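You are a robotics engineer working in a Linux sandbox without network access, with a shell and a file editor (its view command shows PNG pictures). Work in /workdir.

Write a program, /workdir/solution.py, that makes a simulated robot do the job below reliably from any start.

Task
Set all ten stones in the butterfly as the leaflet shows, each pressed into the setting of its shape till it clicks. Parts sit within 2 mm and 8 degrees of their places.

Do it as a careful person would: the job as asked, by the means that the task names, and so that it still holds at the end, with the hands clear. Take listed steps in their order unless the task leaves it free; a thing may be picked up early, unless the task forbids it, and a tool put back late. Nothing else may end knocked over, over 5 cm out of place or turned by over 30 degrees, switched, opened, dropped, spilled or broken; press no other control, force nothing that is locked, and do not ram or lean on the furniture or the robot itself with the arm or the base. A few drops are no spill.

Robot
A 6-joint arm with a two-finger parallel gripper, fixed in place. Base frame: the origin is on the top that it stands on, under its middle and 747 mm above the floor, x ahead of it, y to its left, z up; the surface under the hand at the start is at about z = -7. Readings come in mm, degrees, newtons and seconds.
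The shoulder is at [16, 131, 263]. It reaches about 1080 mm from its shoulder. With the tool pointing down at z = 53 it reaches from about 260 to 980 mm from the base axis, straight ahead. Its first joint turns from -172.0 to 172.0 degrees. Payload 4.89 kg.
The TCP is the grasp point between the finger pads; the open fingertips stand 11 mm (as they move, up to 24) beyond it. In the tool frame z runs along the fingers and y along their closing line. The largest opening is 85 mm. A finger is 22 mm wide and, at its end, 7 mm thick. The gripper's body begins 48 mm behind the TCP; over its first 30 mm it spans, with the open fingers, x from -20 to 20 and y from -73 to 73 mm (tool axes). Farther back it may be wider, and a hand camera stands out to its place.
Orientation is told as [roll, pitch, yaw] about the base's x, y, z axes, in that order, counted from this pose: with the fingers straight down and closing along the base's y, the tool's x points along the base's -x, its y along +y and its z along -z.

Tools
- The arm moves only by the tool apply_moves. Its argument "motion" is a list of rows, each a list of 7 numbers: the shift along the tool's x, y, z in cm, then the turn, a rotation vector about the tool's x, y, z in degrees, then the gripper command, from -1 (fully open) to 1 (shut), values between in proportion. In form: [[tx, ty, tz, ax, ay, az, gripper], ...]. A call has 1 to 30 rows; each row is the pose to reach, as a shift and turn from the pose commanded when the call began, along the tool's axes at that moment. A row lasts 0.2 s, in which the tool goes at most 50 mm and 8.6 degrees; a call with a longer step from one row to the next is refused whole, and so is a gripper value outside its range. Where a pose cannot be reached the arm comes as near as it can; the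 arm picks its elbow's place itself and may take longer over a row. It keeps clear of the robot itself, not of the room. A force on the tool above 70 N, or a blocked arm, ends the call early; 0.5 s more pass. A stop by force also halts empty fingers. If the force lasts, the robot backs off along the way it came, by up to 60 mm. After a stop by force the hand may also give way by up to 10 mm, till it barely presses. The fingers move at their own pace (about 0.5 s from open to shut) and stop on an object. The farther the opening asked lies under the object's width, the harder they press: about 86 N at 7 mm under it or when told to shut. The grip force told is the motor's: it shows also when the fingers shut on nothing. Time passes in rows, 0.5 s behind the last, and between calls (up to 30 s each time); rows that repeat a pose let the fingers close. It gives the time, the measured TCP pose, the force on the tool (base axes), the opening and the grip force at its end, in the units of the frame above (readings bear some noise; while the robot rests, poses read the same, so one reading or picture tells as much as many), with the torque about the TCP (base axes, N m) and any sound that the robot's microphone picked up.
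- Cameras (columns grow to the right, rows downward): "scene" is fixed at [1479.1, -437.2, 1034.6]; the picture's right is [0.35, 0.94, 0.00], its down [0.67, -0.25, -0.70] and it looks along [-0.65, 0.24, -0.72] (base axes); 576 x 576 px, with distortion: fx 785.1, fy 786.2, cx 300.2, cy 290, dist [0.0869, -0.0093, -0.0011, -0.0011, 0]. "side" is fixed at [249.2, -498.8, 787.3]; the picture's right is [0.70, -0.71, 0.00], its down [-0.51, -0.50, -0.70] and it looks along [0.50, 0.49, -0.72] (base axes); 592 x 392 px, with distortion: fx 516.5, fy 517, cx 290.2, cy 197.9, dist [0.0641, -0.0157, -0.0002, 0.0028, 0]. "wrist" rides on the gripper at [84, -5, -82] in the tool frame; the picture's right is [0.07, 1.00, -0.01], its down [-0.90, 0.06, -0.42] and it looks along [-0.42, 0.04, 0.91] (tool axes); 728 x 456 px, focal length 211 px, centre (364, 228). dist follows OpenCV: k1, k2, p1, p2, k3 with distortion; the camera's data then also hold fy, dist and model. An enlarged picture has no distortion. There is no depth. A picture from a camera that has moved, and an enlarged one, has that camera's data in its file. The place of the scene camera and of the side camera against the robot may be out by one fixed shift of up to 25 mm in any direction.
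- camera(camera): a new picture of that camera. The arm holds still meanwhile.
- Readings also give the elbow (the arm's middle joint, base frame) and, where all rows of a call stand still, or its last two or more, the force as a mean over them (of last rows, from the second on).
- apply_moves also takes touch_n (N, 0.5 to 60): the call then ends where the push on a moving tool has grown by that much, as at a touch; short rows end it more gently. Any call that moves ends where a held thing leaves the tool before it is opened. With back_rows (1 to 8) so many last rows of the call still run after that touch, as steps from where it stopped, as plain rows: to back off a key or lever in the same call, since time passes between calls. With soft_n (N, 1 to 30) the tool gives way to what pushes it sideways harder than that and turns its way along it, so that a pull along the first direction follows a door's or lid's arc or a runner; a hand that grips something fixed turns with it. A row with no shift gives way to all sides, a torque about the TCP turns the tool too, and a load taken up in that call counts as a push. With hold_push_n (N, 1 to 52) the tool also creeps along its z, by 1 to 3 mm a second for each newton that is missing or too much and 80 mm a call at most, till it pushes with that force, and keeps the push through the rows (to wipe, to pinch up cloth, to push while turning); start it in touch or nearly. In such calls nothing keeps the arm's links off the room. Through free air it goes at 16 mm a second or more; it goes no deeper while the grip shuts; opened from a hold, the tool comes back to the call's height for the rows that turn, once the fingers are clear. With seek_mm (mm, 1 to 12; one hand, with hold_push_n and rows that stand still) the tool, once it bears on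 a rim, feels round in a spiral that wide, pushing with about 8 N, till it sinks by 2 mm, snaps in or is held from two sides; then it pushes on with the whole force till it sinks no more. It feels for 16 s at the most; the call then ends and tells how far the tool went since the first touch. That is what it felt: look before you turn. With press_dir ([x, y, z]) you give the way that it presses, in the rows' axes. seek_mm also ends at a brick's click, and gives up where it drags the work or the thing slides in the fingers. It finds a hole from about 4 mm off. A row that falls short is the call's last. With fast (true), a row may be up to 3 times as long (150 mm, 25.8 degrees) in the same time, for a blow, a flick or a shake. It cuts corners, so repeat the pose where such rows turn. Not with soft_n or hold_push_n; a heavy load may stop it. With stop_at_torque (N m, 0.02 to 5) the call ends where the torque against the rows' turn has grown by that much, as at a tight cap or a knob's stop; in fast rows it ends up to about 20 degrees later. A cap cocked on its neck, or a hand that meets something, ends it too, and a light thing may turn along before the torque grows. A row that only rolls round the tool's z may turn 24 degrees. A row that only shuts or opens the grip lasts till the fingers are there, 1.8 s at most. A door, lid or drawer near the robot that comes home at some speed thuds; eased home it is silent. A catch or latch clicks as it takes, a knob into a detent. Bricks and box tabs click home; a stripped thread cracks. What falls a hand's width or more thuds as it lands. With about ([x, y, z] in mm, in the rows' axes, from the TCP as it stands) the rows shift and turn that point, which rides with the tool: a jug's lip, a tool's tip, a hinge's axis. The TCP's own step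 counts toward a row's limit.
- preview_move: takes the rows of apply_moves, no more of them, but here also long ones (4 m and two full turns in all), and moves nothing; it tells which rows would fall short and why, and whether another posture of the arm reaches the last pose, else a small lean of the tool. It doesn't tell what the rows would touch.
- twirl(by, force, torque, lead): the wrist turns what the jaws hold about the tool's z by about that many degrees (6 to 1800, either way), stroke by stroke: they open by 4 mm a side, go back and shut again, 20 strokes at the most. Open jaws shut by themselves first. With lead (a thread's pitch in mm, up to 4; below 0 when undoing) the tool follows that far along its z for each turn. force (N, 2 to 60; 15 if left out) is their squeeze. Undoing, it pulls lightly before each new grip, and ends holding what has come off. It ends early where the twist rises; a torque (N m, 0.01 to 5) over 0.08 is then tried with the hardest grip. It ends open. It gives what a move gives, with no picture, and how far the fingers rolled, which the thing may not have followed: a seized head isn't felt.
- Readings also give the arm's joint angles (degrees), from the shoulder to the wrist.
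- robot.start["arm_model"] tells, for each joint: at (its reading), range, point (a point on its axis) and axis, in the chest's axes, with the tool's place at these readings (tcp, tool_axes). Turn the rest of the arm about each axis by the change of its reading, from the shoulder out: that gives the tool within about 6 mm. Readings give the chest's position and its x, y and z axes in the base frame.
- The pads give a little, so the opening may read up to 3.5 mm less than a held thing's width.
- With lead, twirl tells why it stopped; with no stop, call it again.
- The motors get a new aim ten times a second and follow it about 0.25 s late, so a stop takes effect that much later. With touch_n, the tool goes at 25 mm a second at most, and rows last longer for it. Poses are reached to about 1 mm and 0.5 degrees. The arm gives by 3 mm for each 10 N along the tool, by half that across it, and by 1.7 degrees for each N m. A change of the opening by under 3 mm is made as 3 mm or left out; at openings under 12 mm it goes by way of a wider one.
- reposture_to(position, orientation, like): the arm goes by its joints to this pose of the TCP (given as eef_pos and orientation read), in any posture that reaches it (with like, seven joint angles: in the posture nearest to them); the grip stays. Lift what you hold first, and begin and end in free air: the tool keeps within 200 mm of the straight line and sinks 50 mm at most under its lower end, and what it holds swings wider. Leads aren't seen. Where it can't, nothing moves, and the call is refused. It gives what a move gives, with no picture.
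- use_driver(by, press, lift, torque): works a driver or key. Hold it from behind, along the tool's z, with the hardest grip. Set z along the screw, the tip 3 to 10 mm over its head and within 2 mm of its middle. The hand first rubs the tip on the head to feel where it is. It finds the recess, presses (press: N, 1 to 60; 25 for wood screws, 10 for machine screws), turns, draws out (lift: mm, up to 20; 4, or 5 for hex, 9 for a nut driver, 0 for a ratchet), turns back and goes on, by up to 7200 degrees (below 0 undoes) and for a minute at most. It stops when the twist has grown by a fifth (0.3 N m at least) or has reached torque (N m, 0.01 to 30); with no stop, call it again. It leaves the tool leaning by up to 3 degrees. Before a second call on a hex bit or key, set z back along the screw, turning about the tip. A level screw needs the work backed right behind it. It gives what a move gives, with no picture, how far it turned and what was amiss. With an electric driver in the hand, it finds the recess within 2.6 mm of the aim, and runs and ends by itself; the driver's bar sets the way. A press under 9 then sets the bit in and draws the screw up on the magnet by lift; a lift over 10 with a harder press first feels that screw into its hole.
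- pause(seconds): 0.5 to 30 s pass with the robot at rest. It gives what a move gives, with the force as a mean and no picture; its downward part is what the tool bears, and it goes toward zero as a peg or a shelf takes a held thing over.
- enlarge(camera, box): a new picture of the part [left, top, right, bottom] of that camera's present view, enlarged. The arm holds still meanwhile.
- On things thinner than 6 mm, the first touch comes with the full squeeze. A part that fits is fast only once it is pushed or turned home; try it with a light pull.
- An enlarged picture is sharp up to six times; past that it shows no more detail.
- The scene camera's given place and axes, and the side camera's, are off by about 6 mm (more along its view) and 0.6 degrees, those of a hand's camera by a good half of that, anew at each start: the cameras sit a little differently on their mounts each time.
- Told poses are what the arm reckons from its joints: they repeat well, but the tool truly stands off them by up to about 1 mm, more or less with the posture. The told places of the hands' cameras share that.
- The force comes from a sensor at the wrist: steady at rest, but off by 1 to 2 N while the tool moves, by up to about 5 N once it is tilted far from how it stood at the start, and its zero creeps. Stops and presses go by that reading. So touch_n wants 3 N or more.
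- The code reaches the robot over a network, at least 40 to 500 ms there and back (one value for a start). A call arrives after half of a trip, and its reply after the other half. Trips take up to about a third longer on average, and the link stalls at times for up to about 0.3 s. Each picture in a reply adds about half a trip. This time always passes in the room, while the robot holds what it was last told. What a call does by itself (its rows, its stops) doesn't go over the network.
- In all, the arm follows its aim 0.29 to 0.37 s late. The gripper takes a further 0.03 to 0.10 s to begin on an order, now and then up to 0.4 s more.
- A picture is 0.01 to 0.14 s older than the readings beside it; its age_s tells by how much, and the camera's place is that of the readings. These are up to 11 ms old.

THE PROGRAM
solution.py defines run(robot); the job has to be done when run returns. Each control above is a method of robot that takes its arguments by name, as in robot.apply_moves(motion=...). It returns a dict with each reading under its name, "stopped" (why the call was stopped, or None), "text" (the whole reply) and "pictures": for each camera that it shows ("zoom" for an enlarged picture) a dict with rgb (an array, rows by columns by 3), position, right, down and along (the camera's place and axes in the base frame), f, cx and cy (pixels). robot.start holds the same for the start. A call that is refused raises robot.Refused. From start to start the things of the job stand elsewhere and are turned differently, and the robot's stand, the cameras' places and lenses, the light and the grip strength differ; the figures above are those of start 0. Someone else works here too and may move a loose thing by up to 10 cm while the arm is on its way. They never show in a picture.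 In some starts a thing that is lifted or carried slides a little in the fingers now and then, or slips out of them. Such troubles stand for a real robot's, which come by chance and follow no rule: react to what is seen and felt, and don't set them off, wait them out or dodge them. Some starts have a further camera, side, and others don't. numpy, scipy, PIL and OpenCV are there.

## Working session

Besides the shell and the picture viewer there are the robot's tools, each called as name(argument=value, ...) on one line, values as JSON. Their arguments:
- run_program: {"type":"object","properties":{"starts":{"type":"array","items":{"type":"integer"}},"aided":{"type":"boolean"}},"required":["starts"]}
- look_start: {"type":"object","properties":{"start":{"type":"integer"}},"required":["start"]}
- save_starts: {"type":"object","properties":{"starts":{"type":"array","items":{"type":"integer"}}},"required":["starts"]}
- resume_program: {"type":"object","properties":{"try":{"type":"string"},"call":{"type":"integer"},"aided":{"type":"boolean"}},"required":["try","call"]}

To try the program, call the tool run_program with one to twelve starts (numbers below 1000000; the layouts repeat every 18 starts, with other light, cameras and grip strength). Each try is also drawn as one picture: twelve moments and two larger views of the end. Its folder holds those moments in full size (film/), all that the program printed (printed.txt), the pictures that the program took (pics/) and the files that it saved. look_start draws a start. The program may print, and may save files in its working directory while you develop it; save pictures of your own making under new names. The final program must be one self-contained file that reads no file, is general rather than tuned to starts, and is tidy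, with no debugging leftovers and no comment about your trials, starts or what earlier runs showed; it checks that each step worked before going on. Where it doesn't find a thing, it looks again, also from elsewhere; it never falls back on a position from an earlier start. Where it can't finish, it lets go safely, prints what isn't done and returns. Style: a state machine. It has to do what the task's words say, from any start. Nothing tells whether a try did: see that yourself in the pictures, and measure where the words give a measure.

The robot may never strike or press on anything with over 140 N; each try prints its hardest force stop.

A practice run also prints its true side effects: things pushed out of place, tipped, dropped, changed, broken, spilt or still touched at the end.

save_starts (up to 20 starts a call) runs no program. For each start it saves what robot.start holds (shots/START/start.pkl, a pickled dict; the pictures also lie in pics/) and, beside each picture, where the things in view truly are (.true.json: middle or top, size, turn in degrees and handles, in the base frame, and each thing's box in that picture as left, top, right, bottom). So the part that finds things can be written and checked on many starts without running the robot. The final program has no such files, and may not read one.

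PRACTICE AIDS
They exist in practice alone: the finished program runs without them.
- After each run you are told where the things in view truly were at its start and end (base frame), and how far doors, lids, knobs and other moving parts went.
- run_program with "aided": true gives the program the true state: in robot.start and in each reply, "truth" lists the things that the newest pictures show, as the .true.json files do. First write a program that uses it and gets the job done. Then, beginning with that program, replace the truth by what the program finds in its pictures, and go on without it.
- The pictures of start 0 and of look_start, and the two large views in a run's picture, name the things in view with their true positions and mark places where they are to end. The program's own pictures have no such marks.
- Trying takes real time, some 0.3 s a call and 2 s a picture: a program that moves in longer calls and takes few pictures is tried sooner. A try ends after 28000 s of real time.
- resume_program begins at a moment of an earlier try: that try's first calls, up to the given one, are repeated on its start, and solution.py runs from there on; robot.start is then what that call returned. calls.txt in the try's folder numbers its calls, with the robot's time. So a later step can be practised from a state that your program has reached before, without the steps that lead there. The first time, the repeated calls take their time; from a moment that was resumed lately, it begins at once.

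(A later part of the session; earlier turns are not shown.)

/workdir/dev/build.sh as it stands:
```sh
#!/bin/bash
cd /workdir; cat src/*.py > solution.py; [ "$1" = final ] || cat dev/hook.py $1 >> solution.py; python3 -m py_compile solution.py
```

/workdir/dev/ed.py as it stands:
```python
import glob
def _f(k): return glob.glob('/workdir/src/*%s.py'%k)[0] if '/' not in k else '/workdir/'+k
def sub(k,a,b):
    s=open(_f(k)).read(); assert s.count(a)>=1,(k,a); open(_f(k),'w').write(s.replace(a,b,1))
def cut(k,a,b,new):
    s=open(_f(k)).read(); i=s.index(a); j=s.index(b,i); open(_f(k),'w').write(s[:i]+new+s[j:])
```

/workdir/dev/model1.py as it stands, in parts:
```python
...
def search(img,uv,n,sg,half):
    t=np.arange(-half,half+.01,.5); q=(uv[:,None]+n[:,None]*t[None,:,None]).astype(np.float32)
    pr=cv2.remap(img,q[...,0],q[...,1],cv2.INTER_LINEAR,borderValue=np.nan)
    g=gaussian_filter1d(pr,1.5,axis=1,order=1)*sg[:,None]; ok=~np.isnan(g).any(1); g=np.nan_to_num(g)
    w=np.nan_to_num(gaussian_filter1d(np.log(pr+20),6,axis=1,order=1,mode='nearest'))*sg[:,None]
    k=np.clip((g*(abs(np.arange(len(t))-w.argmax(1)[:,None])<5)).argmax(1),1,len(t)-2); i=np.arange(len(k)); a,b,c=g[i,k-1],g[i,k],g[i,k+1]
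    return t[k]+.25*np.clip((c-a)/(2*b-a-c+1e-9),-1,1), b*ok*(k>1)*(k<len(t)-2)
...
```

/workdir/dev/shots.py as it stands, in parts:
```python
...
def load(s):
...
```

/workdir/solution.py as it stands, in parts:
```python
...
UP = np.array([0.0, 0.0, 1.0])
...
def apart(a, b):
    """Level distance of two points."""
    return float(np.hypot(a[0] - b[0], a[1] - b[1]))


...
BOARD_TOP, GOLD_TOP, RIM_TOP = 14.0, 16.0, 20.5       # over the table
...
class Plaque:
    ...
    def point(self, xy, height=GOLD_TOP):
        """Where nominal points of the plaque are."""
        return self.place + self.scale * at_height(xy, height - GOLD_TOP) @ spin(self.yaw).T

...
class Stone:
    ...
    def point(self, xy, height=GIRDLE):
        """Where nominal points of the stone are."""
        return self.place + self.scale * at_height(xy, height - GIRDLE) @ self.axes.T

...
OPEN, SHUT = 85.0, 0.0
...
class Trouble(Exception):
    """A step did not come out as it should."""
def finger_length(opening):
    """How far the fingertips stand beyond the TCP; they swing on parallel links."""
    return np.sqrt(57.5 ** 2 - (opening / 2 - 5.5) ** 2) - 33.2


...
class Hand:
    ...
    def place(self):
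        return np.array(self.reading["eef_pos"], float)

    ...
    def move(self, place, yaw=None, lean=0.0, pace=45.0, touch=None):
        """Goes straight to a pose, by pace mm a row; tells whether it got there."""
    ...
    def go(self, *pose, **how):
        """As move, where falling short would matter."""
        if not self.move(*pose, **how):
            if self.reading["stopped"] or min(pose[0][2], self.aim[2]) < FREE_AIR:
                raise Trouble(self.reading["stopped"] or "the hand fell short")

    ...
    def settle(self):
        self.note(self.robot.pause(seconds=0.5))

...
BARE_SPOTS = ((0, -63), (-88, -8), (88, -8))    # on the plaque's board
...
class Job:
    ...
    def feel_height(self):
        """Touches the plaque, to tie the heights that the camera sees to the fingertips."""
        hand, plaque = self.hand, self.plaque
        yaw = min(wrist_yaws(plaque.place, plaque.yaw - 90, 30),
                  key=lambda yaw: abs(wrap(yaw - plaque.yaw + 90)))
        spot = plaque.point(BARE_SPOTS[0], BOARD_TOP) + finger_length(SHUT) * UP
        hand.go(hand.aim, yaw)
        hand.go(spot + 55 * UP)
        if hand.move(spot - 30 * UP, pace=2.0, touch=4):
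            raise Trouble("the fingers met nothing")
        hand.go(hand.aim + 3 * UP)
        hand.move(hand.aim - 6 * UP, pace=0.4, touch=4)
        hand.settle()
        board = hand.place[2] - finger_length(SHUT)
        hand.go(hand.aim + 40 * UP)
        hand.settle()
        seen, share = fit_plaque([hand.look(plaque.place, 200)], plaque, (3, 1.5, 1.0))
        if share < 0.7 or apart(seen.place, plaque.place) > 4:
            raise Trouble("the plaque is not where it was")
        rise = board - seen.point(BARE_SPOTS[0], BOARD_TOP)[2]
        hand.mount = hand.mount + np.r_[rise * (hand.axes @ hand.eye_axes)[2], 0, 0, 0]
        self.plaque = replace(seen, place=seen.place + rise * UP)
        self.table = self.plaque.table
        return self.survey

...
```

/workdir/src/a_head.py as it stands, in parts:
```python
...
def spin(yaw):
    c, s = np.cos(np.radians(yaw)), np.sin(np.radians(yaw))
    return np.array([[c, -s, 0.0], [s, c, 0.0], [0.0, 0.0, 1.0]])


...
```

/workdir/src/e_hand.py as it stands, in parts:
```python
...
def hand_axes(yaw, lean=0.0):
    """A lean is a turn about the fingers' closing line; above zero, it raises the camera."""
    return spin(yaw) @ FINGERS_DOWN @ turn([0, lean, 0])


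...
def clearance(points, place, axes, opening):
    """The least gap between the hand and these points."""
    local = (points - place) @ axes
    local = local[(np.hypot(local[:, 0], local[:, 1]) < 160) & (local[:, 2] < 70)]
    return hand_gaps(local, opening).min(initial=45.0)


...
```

resume_program(try="040_start316", call=35)

```text
start 316: the program ran to its end; ended at 2841 s after 1809 calls; force stops 16, the hardest at 74 N; side effects: none; picture: runs/053_start316/film.png
truly, at the start (base frame, mm): butterfly plaque middle [606.0, 108.0, 8.0], turned -20.0 degrees; long stone middle [808.0, -96.0, 4.0], turned -28.0 degrees; hexagon stone middle [798.0, -25.0, 4.0], turned 76.0 degrees; oval stone middle [343.0, -95.0, 4.0], turned -40.0 degrees; oval stone middle [818.0, -153.0, 4.0], turned -8.0 degrees; drop stone middle [705.0, -51.0, 4.0], turned -44.0 degrees; drop stone middle [454.0, -183.0, 4.0], turned 149.0 degrees; round stone middle [513.0, -118.0, 4.0], turned 173.0 degrees; round stone middle [410.0, -42.0, 4.0], turned 2.0 degrees; square stone middle [372.0, 47.0, 4.0], turned -166.0 degrees; square stone middle [905.0, 29.0, 4.0], turned -93.0 degrees; toadstool figure middle [301.0, 56.0, 30.0], turned 1.0 degrees; fish figure middle [299.0, 120.0, 27.0], turned 1.0 degrees; resin bottle middle [385.0, 236.0, 47.0], turned 74.0 degrees; clover figure middle [241.0, 55.0, 31.0], turned 1.0 degrees; candle middle [272.0, 180.0, 41.0], turned 1.0 degrees
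truly, at the end (base frame, mm): butterfly plaque middle [607.0, 108.0, 8.0], turned -20.0 degrees; long stone middle [808.0, -96.0, 4.0], turned -28.0 degrees; hexagon stone middle [798.0, -25.0, 4.0], turned 76.0 degrees; oval stone middle [343.0, -95.0, 4.0], turned -40.0 degrees; oval stone middle [818.0, -153.0, 4.0], turned -8.0 degrees; drop stone middle [705.0, -51.0, 4.0], turned -44.0 degrees; drop stone middle [454.0, -183.0, 4.0], turned 149.0 degrees; round stone middle [513.0, -118.0, 4.0], turned 173.0 degrees; round stone middle [410.0, -42.0, 4.0], turned 2.0 degrees; square stone middle [372.0, 47.0, 4.0], turned -166.0 degrees; square stone middle [905.0, 29.0, 4.0], turned -93.0 degrees; resin bottle middle [385.0, 236.0, 47.0], turned 74.0 degrees; toadstool figure middle [301.0, 56.0, 30.0], turned 1.0 degrees; fish figure middle [299.0, 120.0, 27.0], turned 1.0 degrees; leaflet middle [687.0, 340.0, 122.0], turned -9.0 degrees; candle middle [272.0, 180.0, 41.0], turned 1.0 degrees
[584.6, 44.5, 35.6] [0.2, -0.6, 1.5] ['stops so far: 1, the hardest at 74 N', "stopped in row 11: the force on the tool changed by as much as was asked; the commanded pose now lies on the row's line, as far al"]
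0 2.0 [' at 70 N ', ' at 70 N ', ' at 70 N ', ' at 70 N ', ' at 70 N ', ' at 70 N '] [11.66  0.13]
15 2.0 [' at 70 N ', ' at 70 N '] [11.73  0.1 ]
3 2.0 [' at 70 N ', ' at 70 N ', ' at 70 N ', ' at 70 N ', ' at 70 N ', ' at 70 N ', ' at 70 N '] [11.65  0.11]
```

```bash
cd /workdir && python3 - <<'EOF'
import glob,re,numpy as np
R=[]
for f in glob.glob('runs/0[34]*/dev.txt'):
    m=re.search(r'plaque #\d+ \[\S+ \S+ (\S+)\] yaw \S+ S (\S+).*\n  table (\S+)',open(f).read())
    if m: R.append(float(m[3])-(float(m[1])-16*float(m[2])))
print(len(R),np.round([min(R),max(R),np.std(R)],2))
exec(open('dev/ed.py').read())
cut('job','        spot = plaque.point(BARE_SPOTS[0], BOARD_TOP) + finger_length(SHUT)','        hand.go(hand.aim + 40 * UP)','''        hand.opening = 15.0
        spot = plaque.point(BARE_SPOTS[0], BOARD_TOP) + finger_length(hand.opening) * UP
        hand.go(hand.aim, yaw)
        hand.go(spot + 55 * UP)
        if hand.move(spot - 30 * UP, pace=2.0, touch=4):
            raise Trouble("the fingers met nothing")
        hand.settle()
        board = hand.place[2] - finger_length(hand.opening)
''')
sub('job','''        if share < 0.7 or apart(seen.place, plaque.place) > 4:
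            raise Trouble("the plaque is not where it was")
        rise = board - seen.point(BARE_SPOTS[0], BOARD_TOP)[2]
''','''        rise = board - seen.point(BARE_SPOTS[0], BOARD_TOP)[2]
        if share < 0.7 or apart(seen.place, plaque.place) > 4 or abs(rise) > 8:
            raise Trouble("the plaque is not where it was")
''')
EOF
dev/build.sh final; diff /tmp/final_040.py solution.py; dev/build.sh
```

```text
35 [-10.63   4.83   3.9 ]
99a100
> LEAFLET_WIDTH, LEAFLET_TOP = 420.0, 280.0
668a670,690
> def whole_leaflet(points, table):
>     """Points all over the leaflet's leaning card, of which these show the low and near part."""
>     card = points[:0]
>     for facing, slope in product(range(0, 360, 2), range(50, 80, 3)):
>         depths = points @ spin(facing) @ turn([0, slope, 0]) @ UP
>         ranked = np.sort(depths)
>         counts = np.searchsorted(ranked, ranked + 10) - np.arange(len(ranked))
>         if counts.max(initial=0) > len(card):
>             card = points[np.abs(depths - ranked[counts.argmax()] - 5) <= 5]
>     if len(card) < 300:
>         return card
>     middle, normal = card.mean(0), np.linalg.eigh(np.cov(card.T))[1][:, 0]
>     along = unit(np.cross(UP, normal))
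>     rise, spots = np.cross(normal, along), np.sort((card - middle) @ along)
>     spots = max(np.split(spots, np.flatnonzero(np.diff(spots) > 20) + 1), key=len)
>     near, far = sorted(middle + np.outer(spots[[0, -1]], along), key=partial(apart, PIVOT))
>     far = near + unit(far - near) * max(apart(near, far), LEAFLET_WIDTH)
>     return np.vstack([np.linspace(near, far, 50) + (table + z - middle[2]) / rise[2] * rise
>                       for z in np.linspace(30, LEAFLET_TOP, 40)])
> 
> 
1234c1256,1257
<         spot = plaque.point(BARE_SPOTS[0], BOARD_TOP) + finger_length(SHUT) * UP
---
>         hand.opening = 15.0
>         spot = plaque.point(BARE_SPOTS[0], BOARD_TOP) + finger_length(hand.opening) * UP
1239,1240d1261
<         hand.go(hand.aim + 3 * UP)
<         hand.move(hand.aim - 6 * UP, pace=0.4, touch=4)
1242c1263
<         board = hand.place[2] - finger_length(SHUT)
---
>         board = hand.place[2] - finger_length(hand.opening)
1246,1247d1266
<         if share < 0.7 or apart(seen.place, plaque.place) > 4:
<             raise Trouble("the plaque is not where it was")
1248a1268,1269
>         if share < 0.7 or apart(seen.place, plaque.place) > 4 or abs(rise) > 8:
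>             raise Trouble("the plaque is not where it was")
1283c1304,1306
<         self.room = thinned(points[other])
---
>         points = thinned(points[other])
>         tall = points[points[:, 2] > self.table + 25]
>         self.room = np.vstack([points, whole_leaflet(tall, self.table)])
```

```bash
cd /workdir && python3 - <<'EOF'
exec(open('dev/ed.py').read())
sub('job','''        rise = board - seen.point(BARE_SPOTS[0], BOARD_TOP)[2]
        if share < 0.7 or apart(seen.place, plaque.place) > 4 or abs(rise) > 8:
            raise Trouble("the plaque is not where it was")
''','''        if share < 0.7 or apart(seen.place, plaque.place) > 4:
            raise Trouble("the plaque is not where it was")
        rise = board - seen.point(BARE_SPOTS[0], BOARD_TOP)[2]
''')
EOF
cat > dev/t_gap.py <<'EOF'
# least gap of the hand to the true leaflet along the logged moves
import sys; sys.path.insert(0,'/workdir/dev')
from t_card import *
for f in sorted(glob.glob('/workdir/runs/%s_*/dev.pkl'%sys.argv[1])):
    d=pickle.load(open(f,'rb')); L=d['leaf'][0]; h=np.array(L['size'])/2; z0,z1=L['foot_top_z']
    C=np.array([[u,-h[1]+(z-z0)*0.577,z] for u in np.linspace(-h[0],h[0],80) for z in np.linspace(z0,z1,50)])@spin(L['yaw']).T+[*L['centre'][:2],0]
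    best=(99,)
    for a,b in zip(d['poses'],d['poses'][1:]):
        ya,yb=(p[6][0]-p[6][-1] for p in (a,b))
        for s in np.linspace(0,1,b[-1]+1)[1:]:
            p=np.array(a[2])*(1-s)+np.array(b[2])*s; g=clearance(C,p,hand_axes(ya*(1-s)+yb*s),b[4])
            if g<best[0]: best=(round(g),b[0],b[1],np.round(p).tolist(),round(yb))
    print(f.split('/')[3],best,'moved',L['centre']!=d['leaf'][-1]['centre'])
EOF
dev/build.sh
```

```text
(no output)
```

run_program(starts=[905023,307,315,314], aided=true)

```text
start 905023: the program ran to its end; ended at 1003 s after 703 calls; force stops 0; side effects: none; picture: runs/054_start905023/film.png
truly, at the start (base frame, mm): butterfly plaque middle [642.0, 63.0, 6.0], turned 10.0 degrees; long stone middle [766.0, -107.0, 3.0], turned -24.0 degrees; hexagon stone middle [542.0, -135.0, 3.0], turned -12.0 degrees; oval stone middle [817.0, 20.0, 3.0], turned -65.0 degrees; oval stone middle [498.0, -101.0, 3.0], turned -71.0 degrees; drop stone middle [716.0, -61.0, 3.0], turned 121.0 degrees; drop stone middle [460.0, 97.0, 3.0], turned -5.0 degrees; round stone middle [388.0, -25.0, 3.0], turned 83.0 degrees; round stone middle [508.0, -187.0, 3.0], turned -91.0 degrees; square stone middle [693.0, -120.0, 3.0], turned -117.0 degrees; square stone middle [798.0, 253.0, 3.0], turned 140.0 degrees; lab beaker middle [377.0, -139.0, 43.0], turned -97.0 degrees; candle cup middle [309.0, -7.0, 17.0], turned 45.0 degrees; candle cup middle [351.0, 34.0, 17.0], turned 45.0 degrees; heart figure middle [265.0, 37.0, 28.0], turned 45.0 degrees; clover figure middle [307.0, 79.0, 29.0], turned 45.0 degrees
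truly, at the end (base frame, mm): butterfly plaque middle [642.0, 63.0, 6.0], turned 10.0 degrees; long stone middle [643.0, 56.0, 19.0], turned 10.0 degrees; hexagon stone middle [636.0, 95.0, 19.0], turned 11.0 degrees; oval stone middle [679.0, 89.0, 19.0], turned 10.0 degrees; oval stone middle [598.0, 75.0, 19.0], turned -170.0 degrees; drop stone middle [613.0, 30.0, 19.0], turned 10.0 degrees; drop stone middle [680.0, 42.0, 19.0], turned 10.0 degrees; round stone middle [561.0, 97.0, 19.0], turned 143.0 degrees; round stone middle [706.0, 123.0, 19.0], turned -79.0 degrees; square stone middle [586.0, 1.0, 19.0], turned -169.0 degrees; square stone middle [715.0, 23.0, 19.0], turned 101.0 degrees; leaflet middle [549.0, 321.0, 124.0], turned -4.0 degrees
Setback: stopped in row 11: the held thing left the tool; the commanded pose is now the measured one

start 307: the program ran to its end; ended at 1081 s after 654 calls; force stops 0; side effects: none; picture: runs/054_start307/film.png
truly, at the start (base frame, mm): butterfly plaque middle [642.0, 63.0, 6.0], turned 10.0 degrees; long stone middle [766.0, -107.0, 3.0], turned -24.0 degrees; hexagon stone middle [542.0, -135.0, 3.0], turned -12.0 degrees; oval stone middle [817.0, 20.0, 3.0], turned -65.0 degrees; oval stone middle [498.0, -101.0, 3.0], turned -71.0 degrees; drop stone middle [716.0, -61.0, 3.0], turned 121.0 degrees; drop stone middle [460.0, 97.0, 3.0], turned -5.0 degrees; round stone middle [388.0, -25.0, 3.0], turned 83.0 degrees; round stone middle [508.0, -187.0, 3.0], turned -91.0 degrees; square stone middle [693.0, -120.0, 3.0], turned -117.0 degrees; square stone middle [798.0, 253.0, 3.0], turned 140.0 degrees; leaflet middle [549.0, 321.0, 124.0], turned -4.0 degrees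; toadstool figure middle [349.0, 120.0, 28.0], turned 45.0 degrees; fish figure middle [305.0, 164.0, 25.0], turned 45.0 degrees; clover figure middle [307.0, 79.0, 29.0], turned 45.0 degrees; candle cup middle [351.0, 34.0, 17.0], turned 45.0 degrees
truly, at the end (base frame, mm): butterfly plaque middle [642.0, 64.0, 6.0], turned 10.0 degrees; long stone middle [644.0, 56.0, 19.0], turned 10.0 degrees; hexagon stone middle [637.0, 96.0, 19.0], turned 8.0 degrees; oval stone middle [598.0, 76.0, 19.0], turned -170.0 degrees; oval stone middle [680.0, 90.0, 19.0], turned 10.0 degrees; drop stone middle [613.0, 30.0, 19.0], turned 10.0 degrees; drop stone middle [681.0, 42.0, 19.0], turned 10.0 degrees; round stone middle [562.0, 98.0, 19.0], turned 96.0 degrees; round stone middle [707.0, 123.0, 19.0], turned -170.0 degrees; square stone middle [587.0, 1.0, 19.0], turned -170.0 degrees; square stone middle [716.0, 24.0, 19.0], turned 100.0 degrees; leaflet middle [549.0, 321.0, 124.0], turned -4.0 degrees; candle cup middle [351.0, 34.0, 17.0], turned 45.0 degrees; toadstool figure middle [349.0, 120.0, 28.0], turned 45.0 degrees; lab beaker middle [377.0, -139.0, 43.0], turned -97.0 degrees; clover figure middle [307.0, 79.0, 29.0], turned 45.0 degrees

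start 315: the program ran to its end; ended at 535 s after 426 calls; force stops 0; side effects: none; picture: runs/054_start315/film.png
truly, at the start (base frame, mm): butterfly plaque middle [632.0, 137.0, 11.0], turned 10.0 degrees; long stone middle [887.0, 70.0, 7.0], turned 65.0 degrees; hexagon stone middle [816.0, -39.0, 7.0], turned -81.0 degrees; oval stone middle [699.0, -57.0, 7.0], turned -172.0 degrees; oval stone middle [904.0, 251.0, 7.0], turned -125.0 degrees; drop stone middle [457.0, -79.0, 7.0], turned 127.0 degrees; drop stone middle [637.0, -27.0, 7.0], turned 40.0 degrees; round stone middle [383.0, -112.0, 7.0], turned 157.0 degrees; round stone middle [789.0, -7.0, 7.0], turned -99.0 degrees; square stone middle [494.0, 89.0, 7.0], turned 18.0 degrees; square stone middle [380.0, 56.0, 7.0], turned 61.0 degrees; resin bottle middle [391.0, 188.0, 50.0], turned -16.0 degrees; toadstool figure middle [293.0, 161.0, 35.0], turned 2.0 degrees; candle cup middle [232.0, 91.0, 23.0], turned 2.0 degrees
truly, at the end (base frame, mm): butterfly plaque middle [632.0, 137.0, 11.0], turned 10.0 degrees; long stone middle [633.0, 129.0, 25.0], turned 10.0 degrees; hexagon stone middle [626.0, 171.0, 25.0], turned 9.0 degrees; oval stone middle [585.0, 150.0, 25.0], turned -170.0 degrees; oval stone middle [671.0, 165.0, 25.0], turned -170.0 degrees; drop stone middle [673.0, 114.0, 25.0], turned 10.0 degrees; drop stone middle [601.0, 102.0, 25.0], turned 9.0 degrees; round stone middle [700.0, 200.0, 25.0], turned 146.0 degrees; round stone middle [546.0, 174.0, 25.0], turned -109.0 degrees; square stone middle [572.0, 71.0, 25.0], turned 11.0 degrees; square stone middle [710.0, 94.0, 25.0], turned 9.0 degrees; leaflet middle [693.0, 404.0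, 127.0], turned 8.0 degrees; resin bottle middle [391.0, 188.0, 50.0], turned -16.0 degrees; toadstool figure middle [293.0, 161.0, 35.0], turned 2.0 degrees; fish figure middle [290.0, 228.0, 32.0], turned 2.0 degrees

start 314: the program ran to its end; ended at 661 s after 504 calls; force stops 0; side effects: none; picture: runs/054_start314/film.png
truly, at the start (base frame, mm): butterfly plaque middle [650.0, 94.0, 4.0], turned 8.0 degrees; long stone middle [610.0, -119.0, 1.0], turned -11.0 degrees; hexagon stone middle [868.0, 30.0, 1.0], turned 20.0 degrees; oval stone middle [439.0, -61.0, 1.0], turned 32.0 degrees; oval stone middle [859.0, -42.0, 1.0], turned 100.0 degrees; drop stone middle [634.0, -72.0, 1.0], turned -58.0 degrees; drop stone middle [480.0, 92.0, 1.0], turned -140.0 degrees; round stone middle [783.0, -49.0, 1.0], turned -112.0 degrees; round stone middle [896.0, 3.0, 1.0], turned 160.0 degrees; square stone middle [806.0, 43.0, 1.0], turned -2.0 degrees; square stone middle [575.0, -60.0, 1.0], turned 84.0 degrees; resin bottle middle [300.0, -176.0, 44.0], turned -12.0 degrees
truly, at the end (base frame, mm): butterfly plaque middle [650.0, 94.0, 4.0], turned 8.0 degrees; long stone middle [651.0, 86.0, 18.0], turned 9.0 degrees; hexagon stone middle [645.0, 126.0, 18.0], turned 128.0 degrees; oval stone middle [688.0, 119.0, 18.0], turned 8.0 degrees; oval stone middle [605.0, 107.0, 18.0], turned 8.0 degrees; drop stone middle [688.0, 71.0, 18.0], turned 9.0 degrees; drop stone middle [619.0, 61.0, 18.0], turned 8.0 degrees; round stone middle [569.0, 131.0, 18.0], turned -106.0 degrees; round stone middle [717.0, 152.0, 18.0], turned 143.0 degrees; square stone middle [591.0, 32.0, 18.0], turned -82.0 degrees; square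 stone middle [723.0, 50.0, 18.0], turned 98.0 degrees; leaflet middle [717.0, 329.0, 120.0], turned 0.0 degrees; lab beaker middle [389.0, 263.0, 41.0], turned -152.0 degrees; toadstool figure middle [306.0, 98.0, 28.0], turned 3.0 degrees; fish figure middle [302.0, 163.0, 25.0], turned 3.0 degrees
truly, parts that move: light switch rocker turns from -7 (shut) to 7 (open) degrees: 7 at the start, 7 to 7 on the way, 7 at the end
```

```bash
cd /workdir && dev/build.sh final && python3 dev/t_gap.py 042; python3 dev/t_gap.py 054; python3 dev/rep.py 054 | cut -c1-200; awk 'length>100' solution.py | wc -l; grep -c "dev\.\|truth" solution.py; rm -f dev.txt
```

```text
042_start313 (45, 5, 'find_plaque', [523.0, -110.0, 350.0], 0) moved False
042_start316 (45, 5, 'find_plaque', [567.0, 61.0, 350.0], 0) moved False
042_start905023 (-4, 497, 'grasp', [798.0, 252.0, 38.0], 140) moved False
054_start307 (0, 583, 'grasp', [804.0, 248.0, 30.0], 143) moved False
054_start314 (45, 5, 'find_plaque', [548.0, -320.0, 350.0], -5) moved False
054_start315 (45, 5, 'find_plaque', [480.0, -94.0, 350.0], 1) moved False
054_start905023 (-1, 619, 'grasp', [803.0, 248.0, 25.0], 142) moved False
054_start307 END real=1018 {'calibrate': 1, 'survey': 1, 'press': 10, 'press_top': 10, 'put_down': 3, 'study': 3} snap@ 52 42 52 42 42 52 52 52 52 42 seeks 0 minclear 7
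054_start314 END real=627 {'calibrate': 1, 'survey': 1, 'press': 10, 'press_top': 10} snap@ 32 32 32 22 52 32 42 22 32 22 seeks 0 minclear 19
054_start315 END real=490 {'calibrate': 1, 'survey': 1, 'press': 10} snap@ 22 22 22 13 13 22 22 22 22 22 seeks 0 minclear 18
054_start905023 END real=965 {'calibrate': 1, 'survey': 2, 'press': 10, 'press_top': 10, 'study': 3, 'put_down': 2} snap@ 52 42 42 52 42 52 42 52 52 52 seeks 0 minclear 6
    #366   !! carry Trouble('stopped in row 11: the held thing left the tool; the commanded pose is now the measured on
0
0
```

```bash
cd /workdir && python3 dev/rep.py 054 x | grep -v END | cut -c1-200; grep "choose.*plain 0" runs/054_start{307,905023}/dev.txt | cut -c1-130
```

```text
    #288 oval  put [#267 0/0 0.50]
    #465 round  put [#445 0/0 0.59]
    #634 square  put [#614 1/0 0.48]
    #366   !! carry Trouble('stopped in row 11: the held thing left the tool; the commanded pose is now the measured on
    #507 round  ! [#442 90/90 0.35] put [#482 1/0 0.59]
    #676 square  put [#656 0/0 0.44]
runs/054_start307/dev.txt:  choose [501.4, -100.2, 25.2] yaw -162 lean 0 width 32.2 play 9.0 plain 0 cost 0.91
runs/054_start307/dev.txt:  choose [388.5, -21.8, 25.4] yaw 95 lean 25 width 15.8 play 9.0 plain 0 cost 2.49
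runs/054_start307/dev.txt:  choose [803.7, 248.2, 25.3] yaw 140 lean -25 width 20.8 play 9.0 plain 0 cost 2.62
runs/054_start905023/dev.txt:  choose [578.7, 97.5, 40.3] yaw 143 lean 0 width 16.1 play 9.0 plain 0 cost 2.04
runs/054_start905023/dev.txt:  choose [803.9, 247.7, 24.7] yaw 140 lean -25 width 20.7 play 9.0 plain 0 cost 2.62
```

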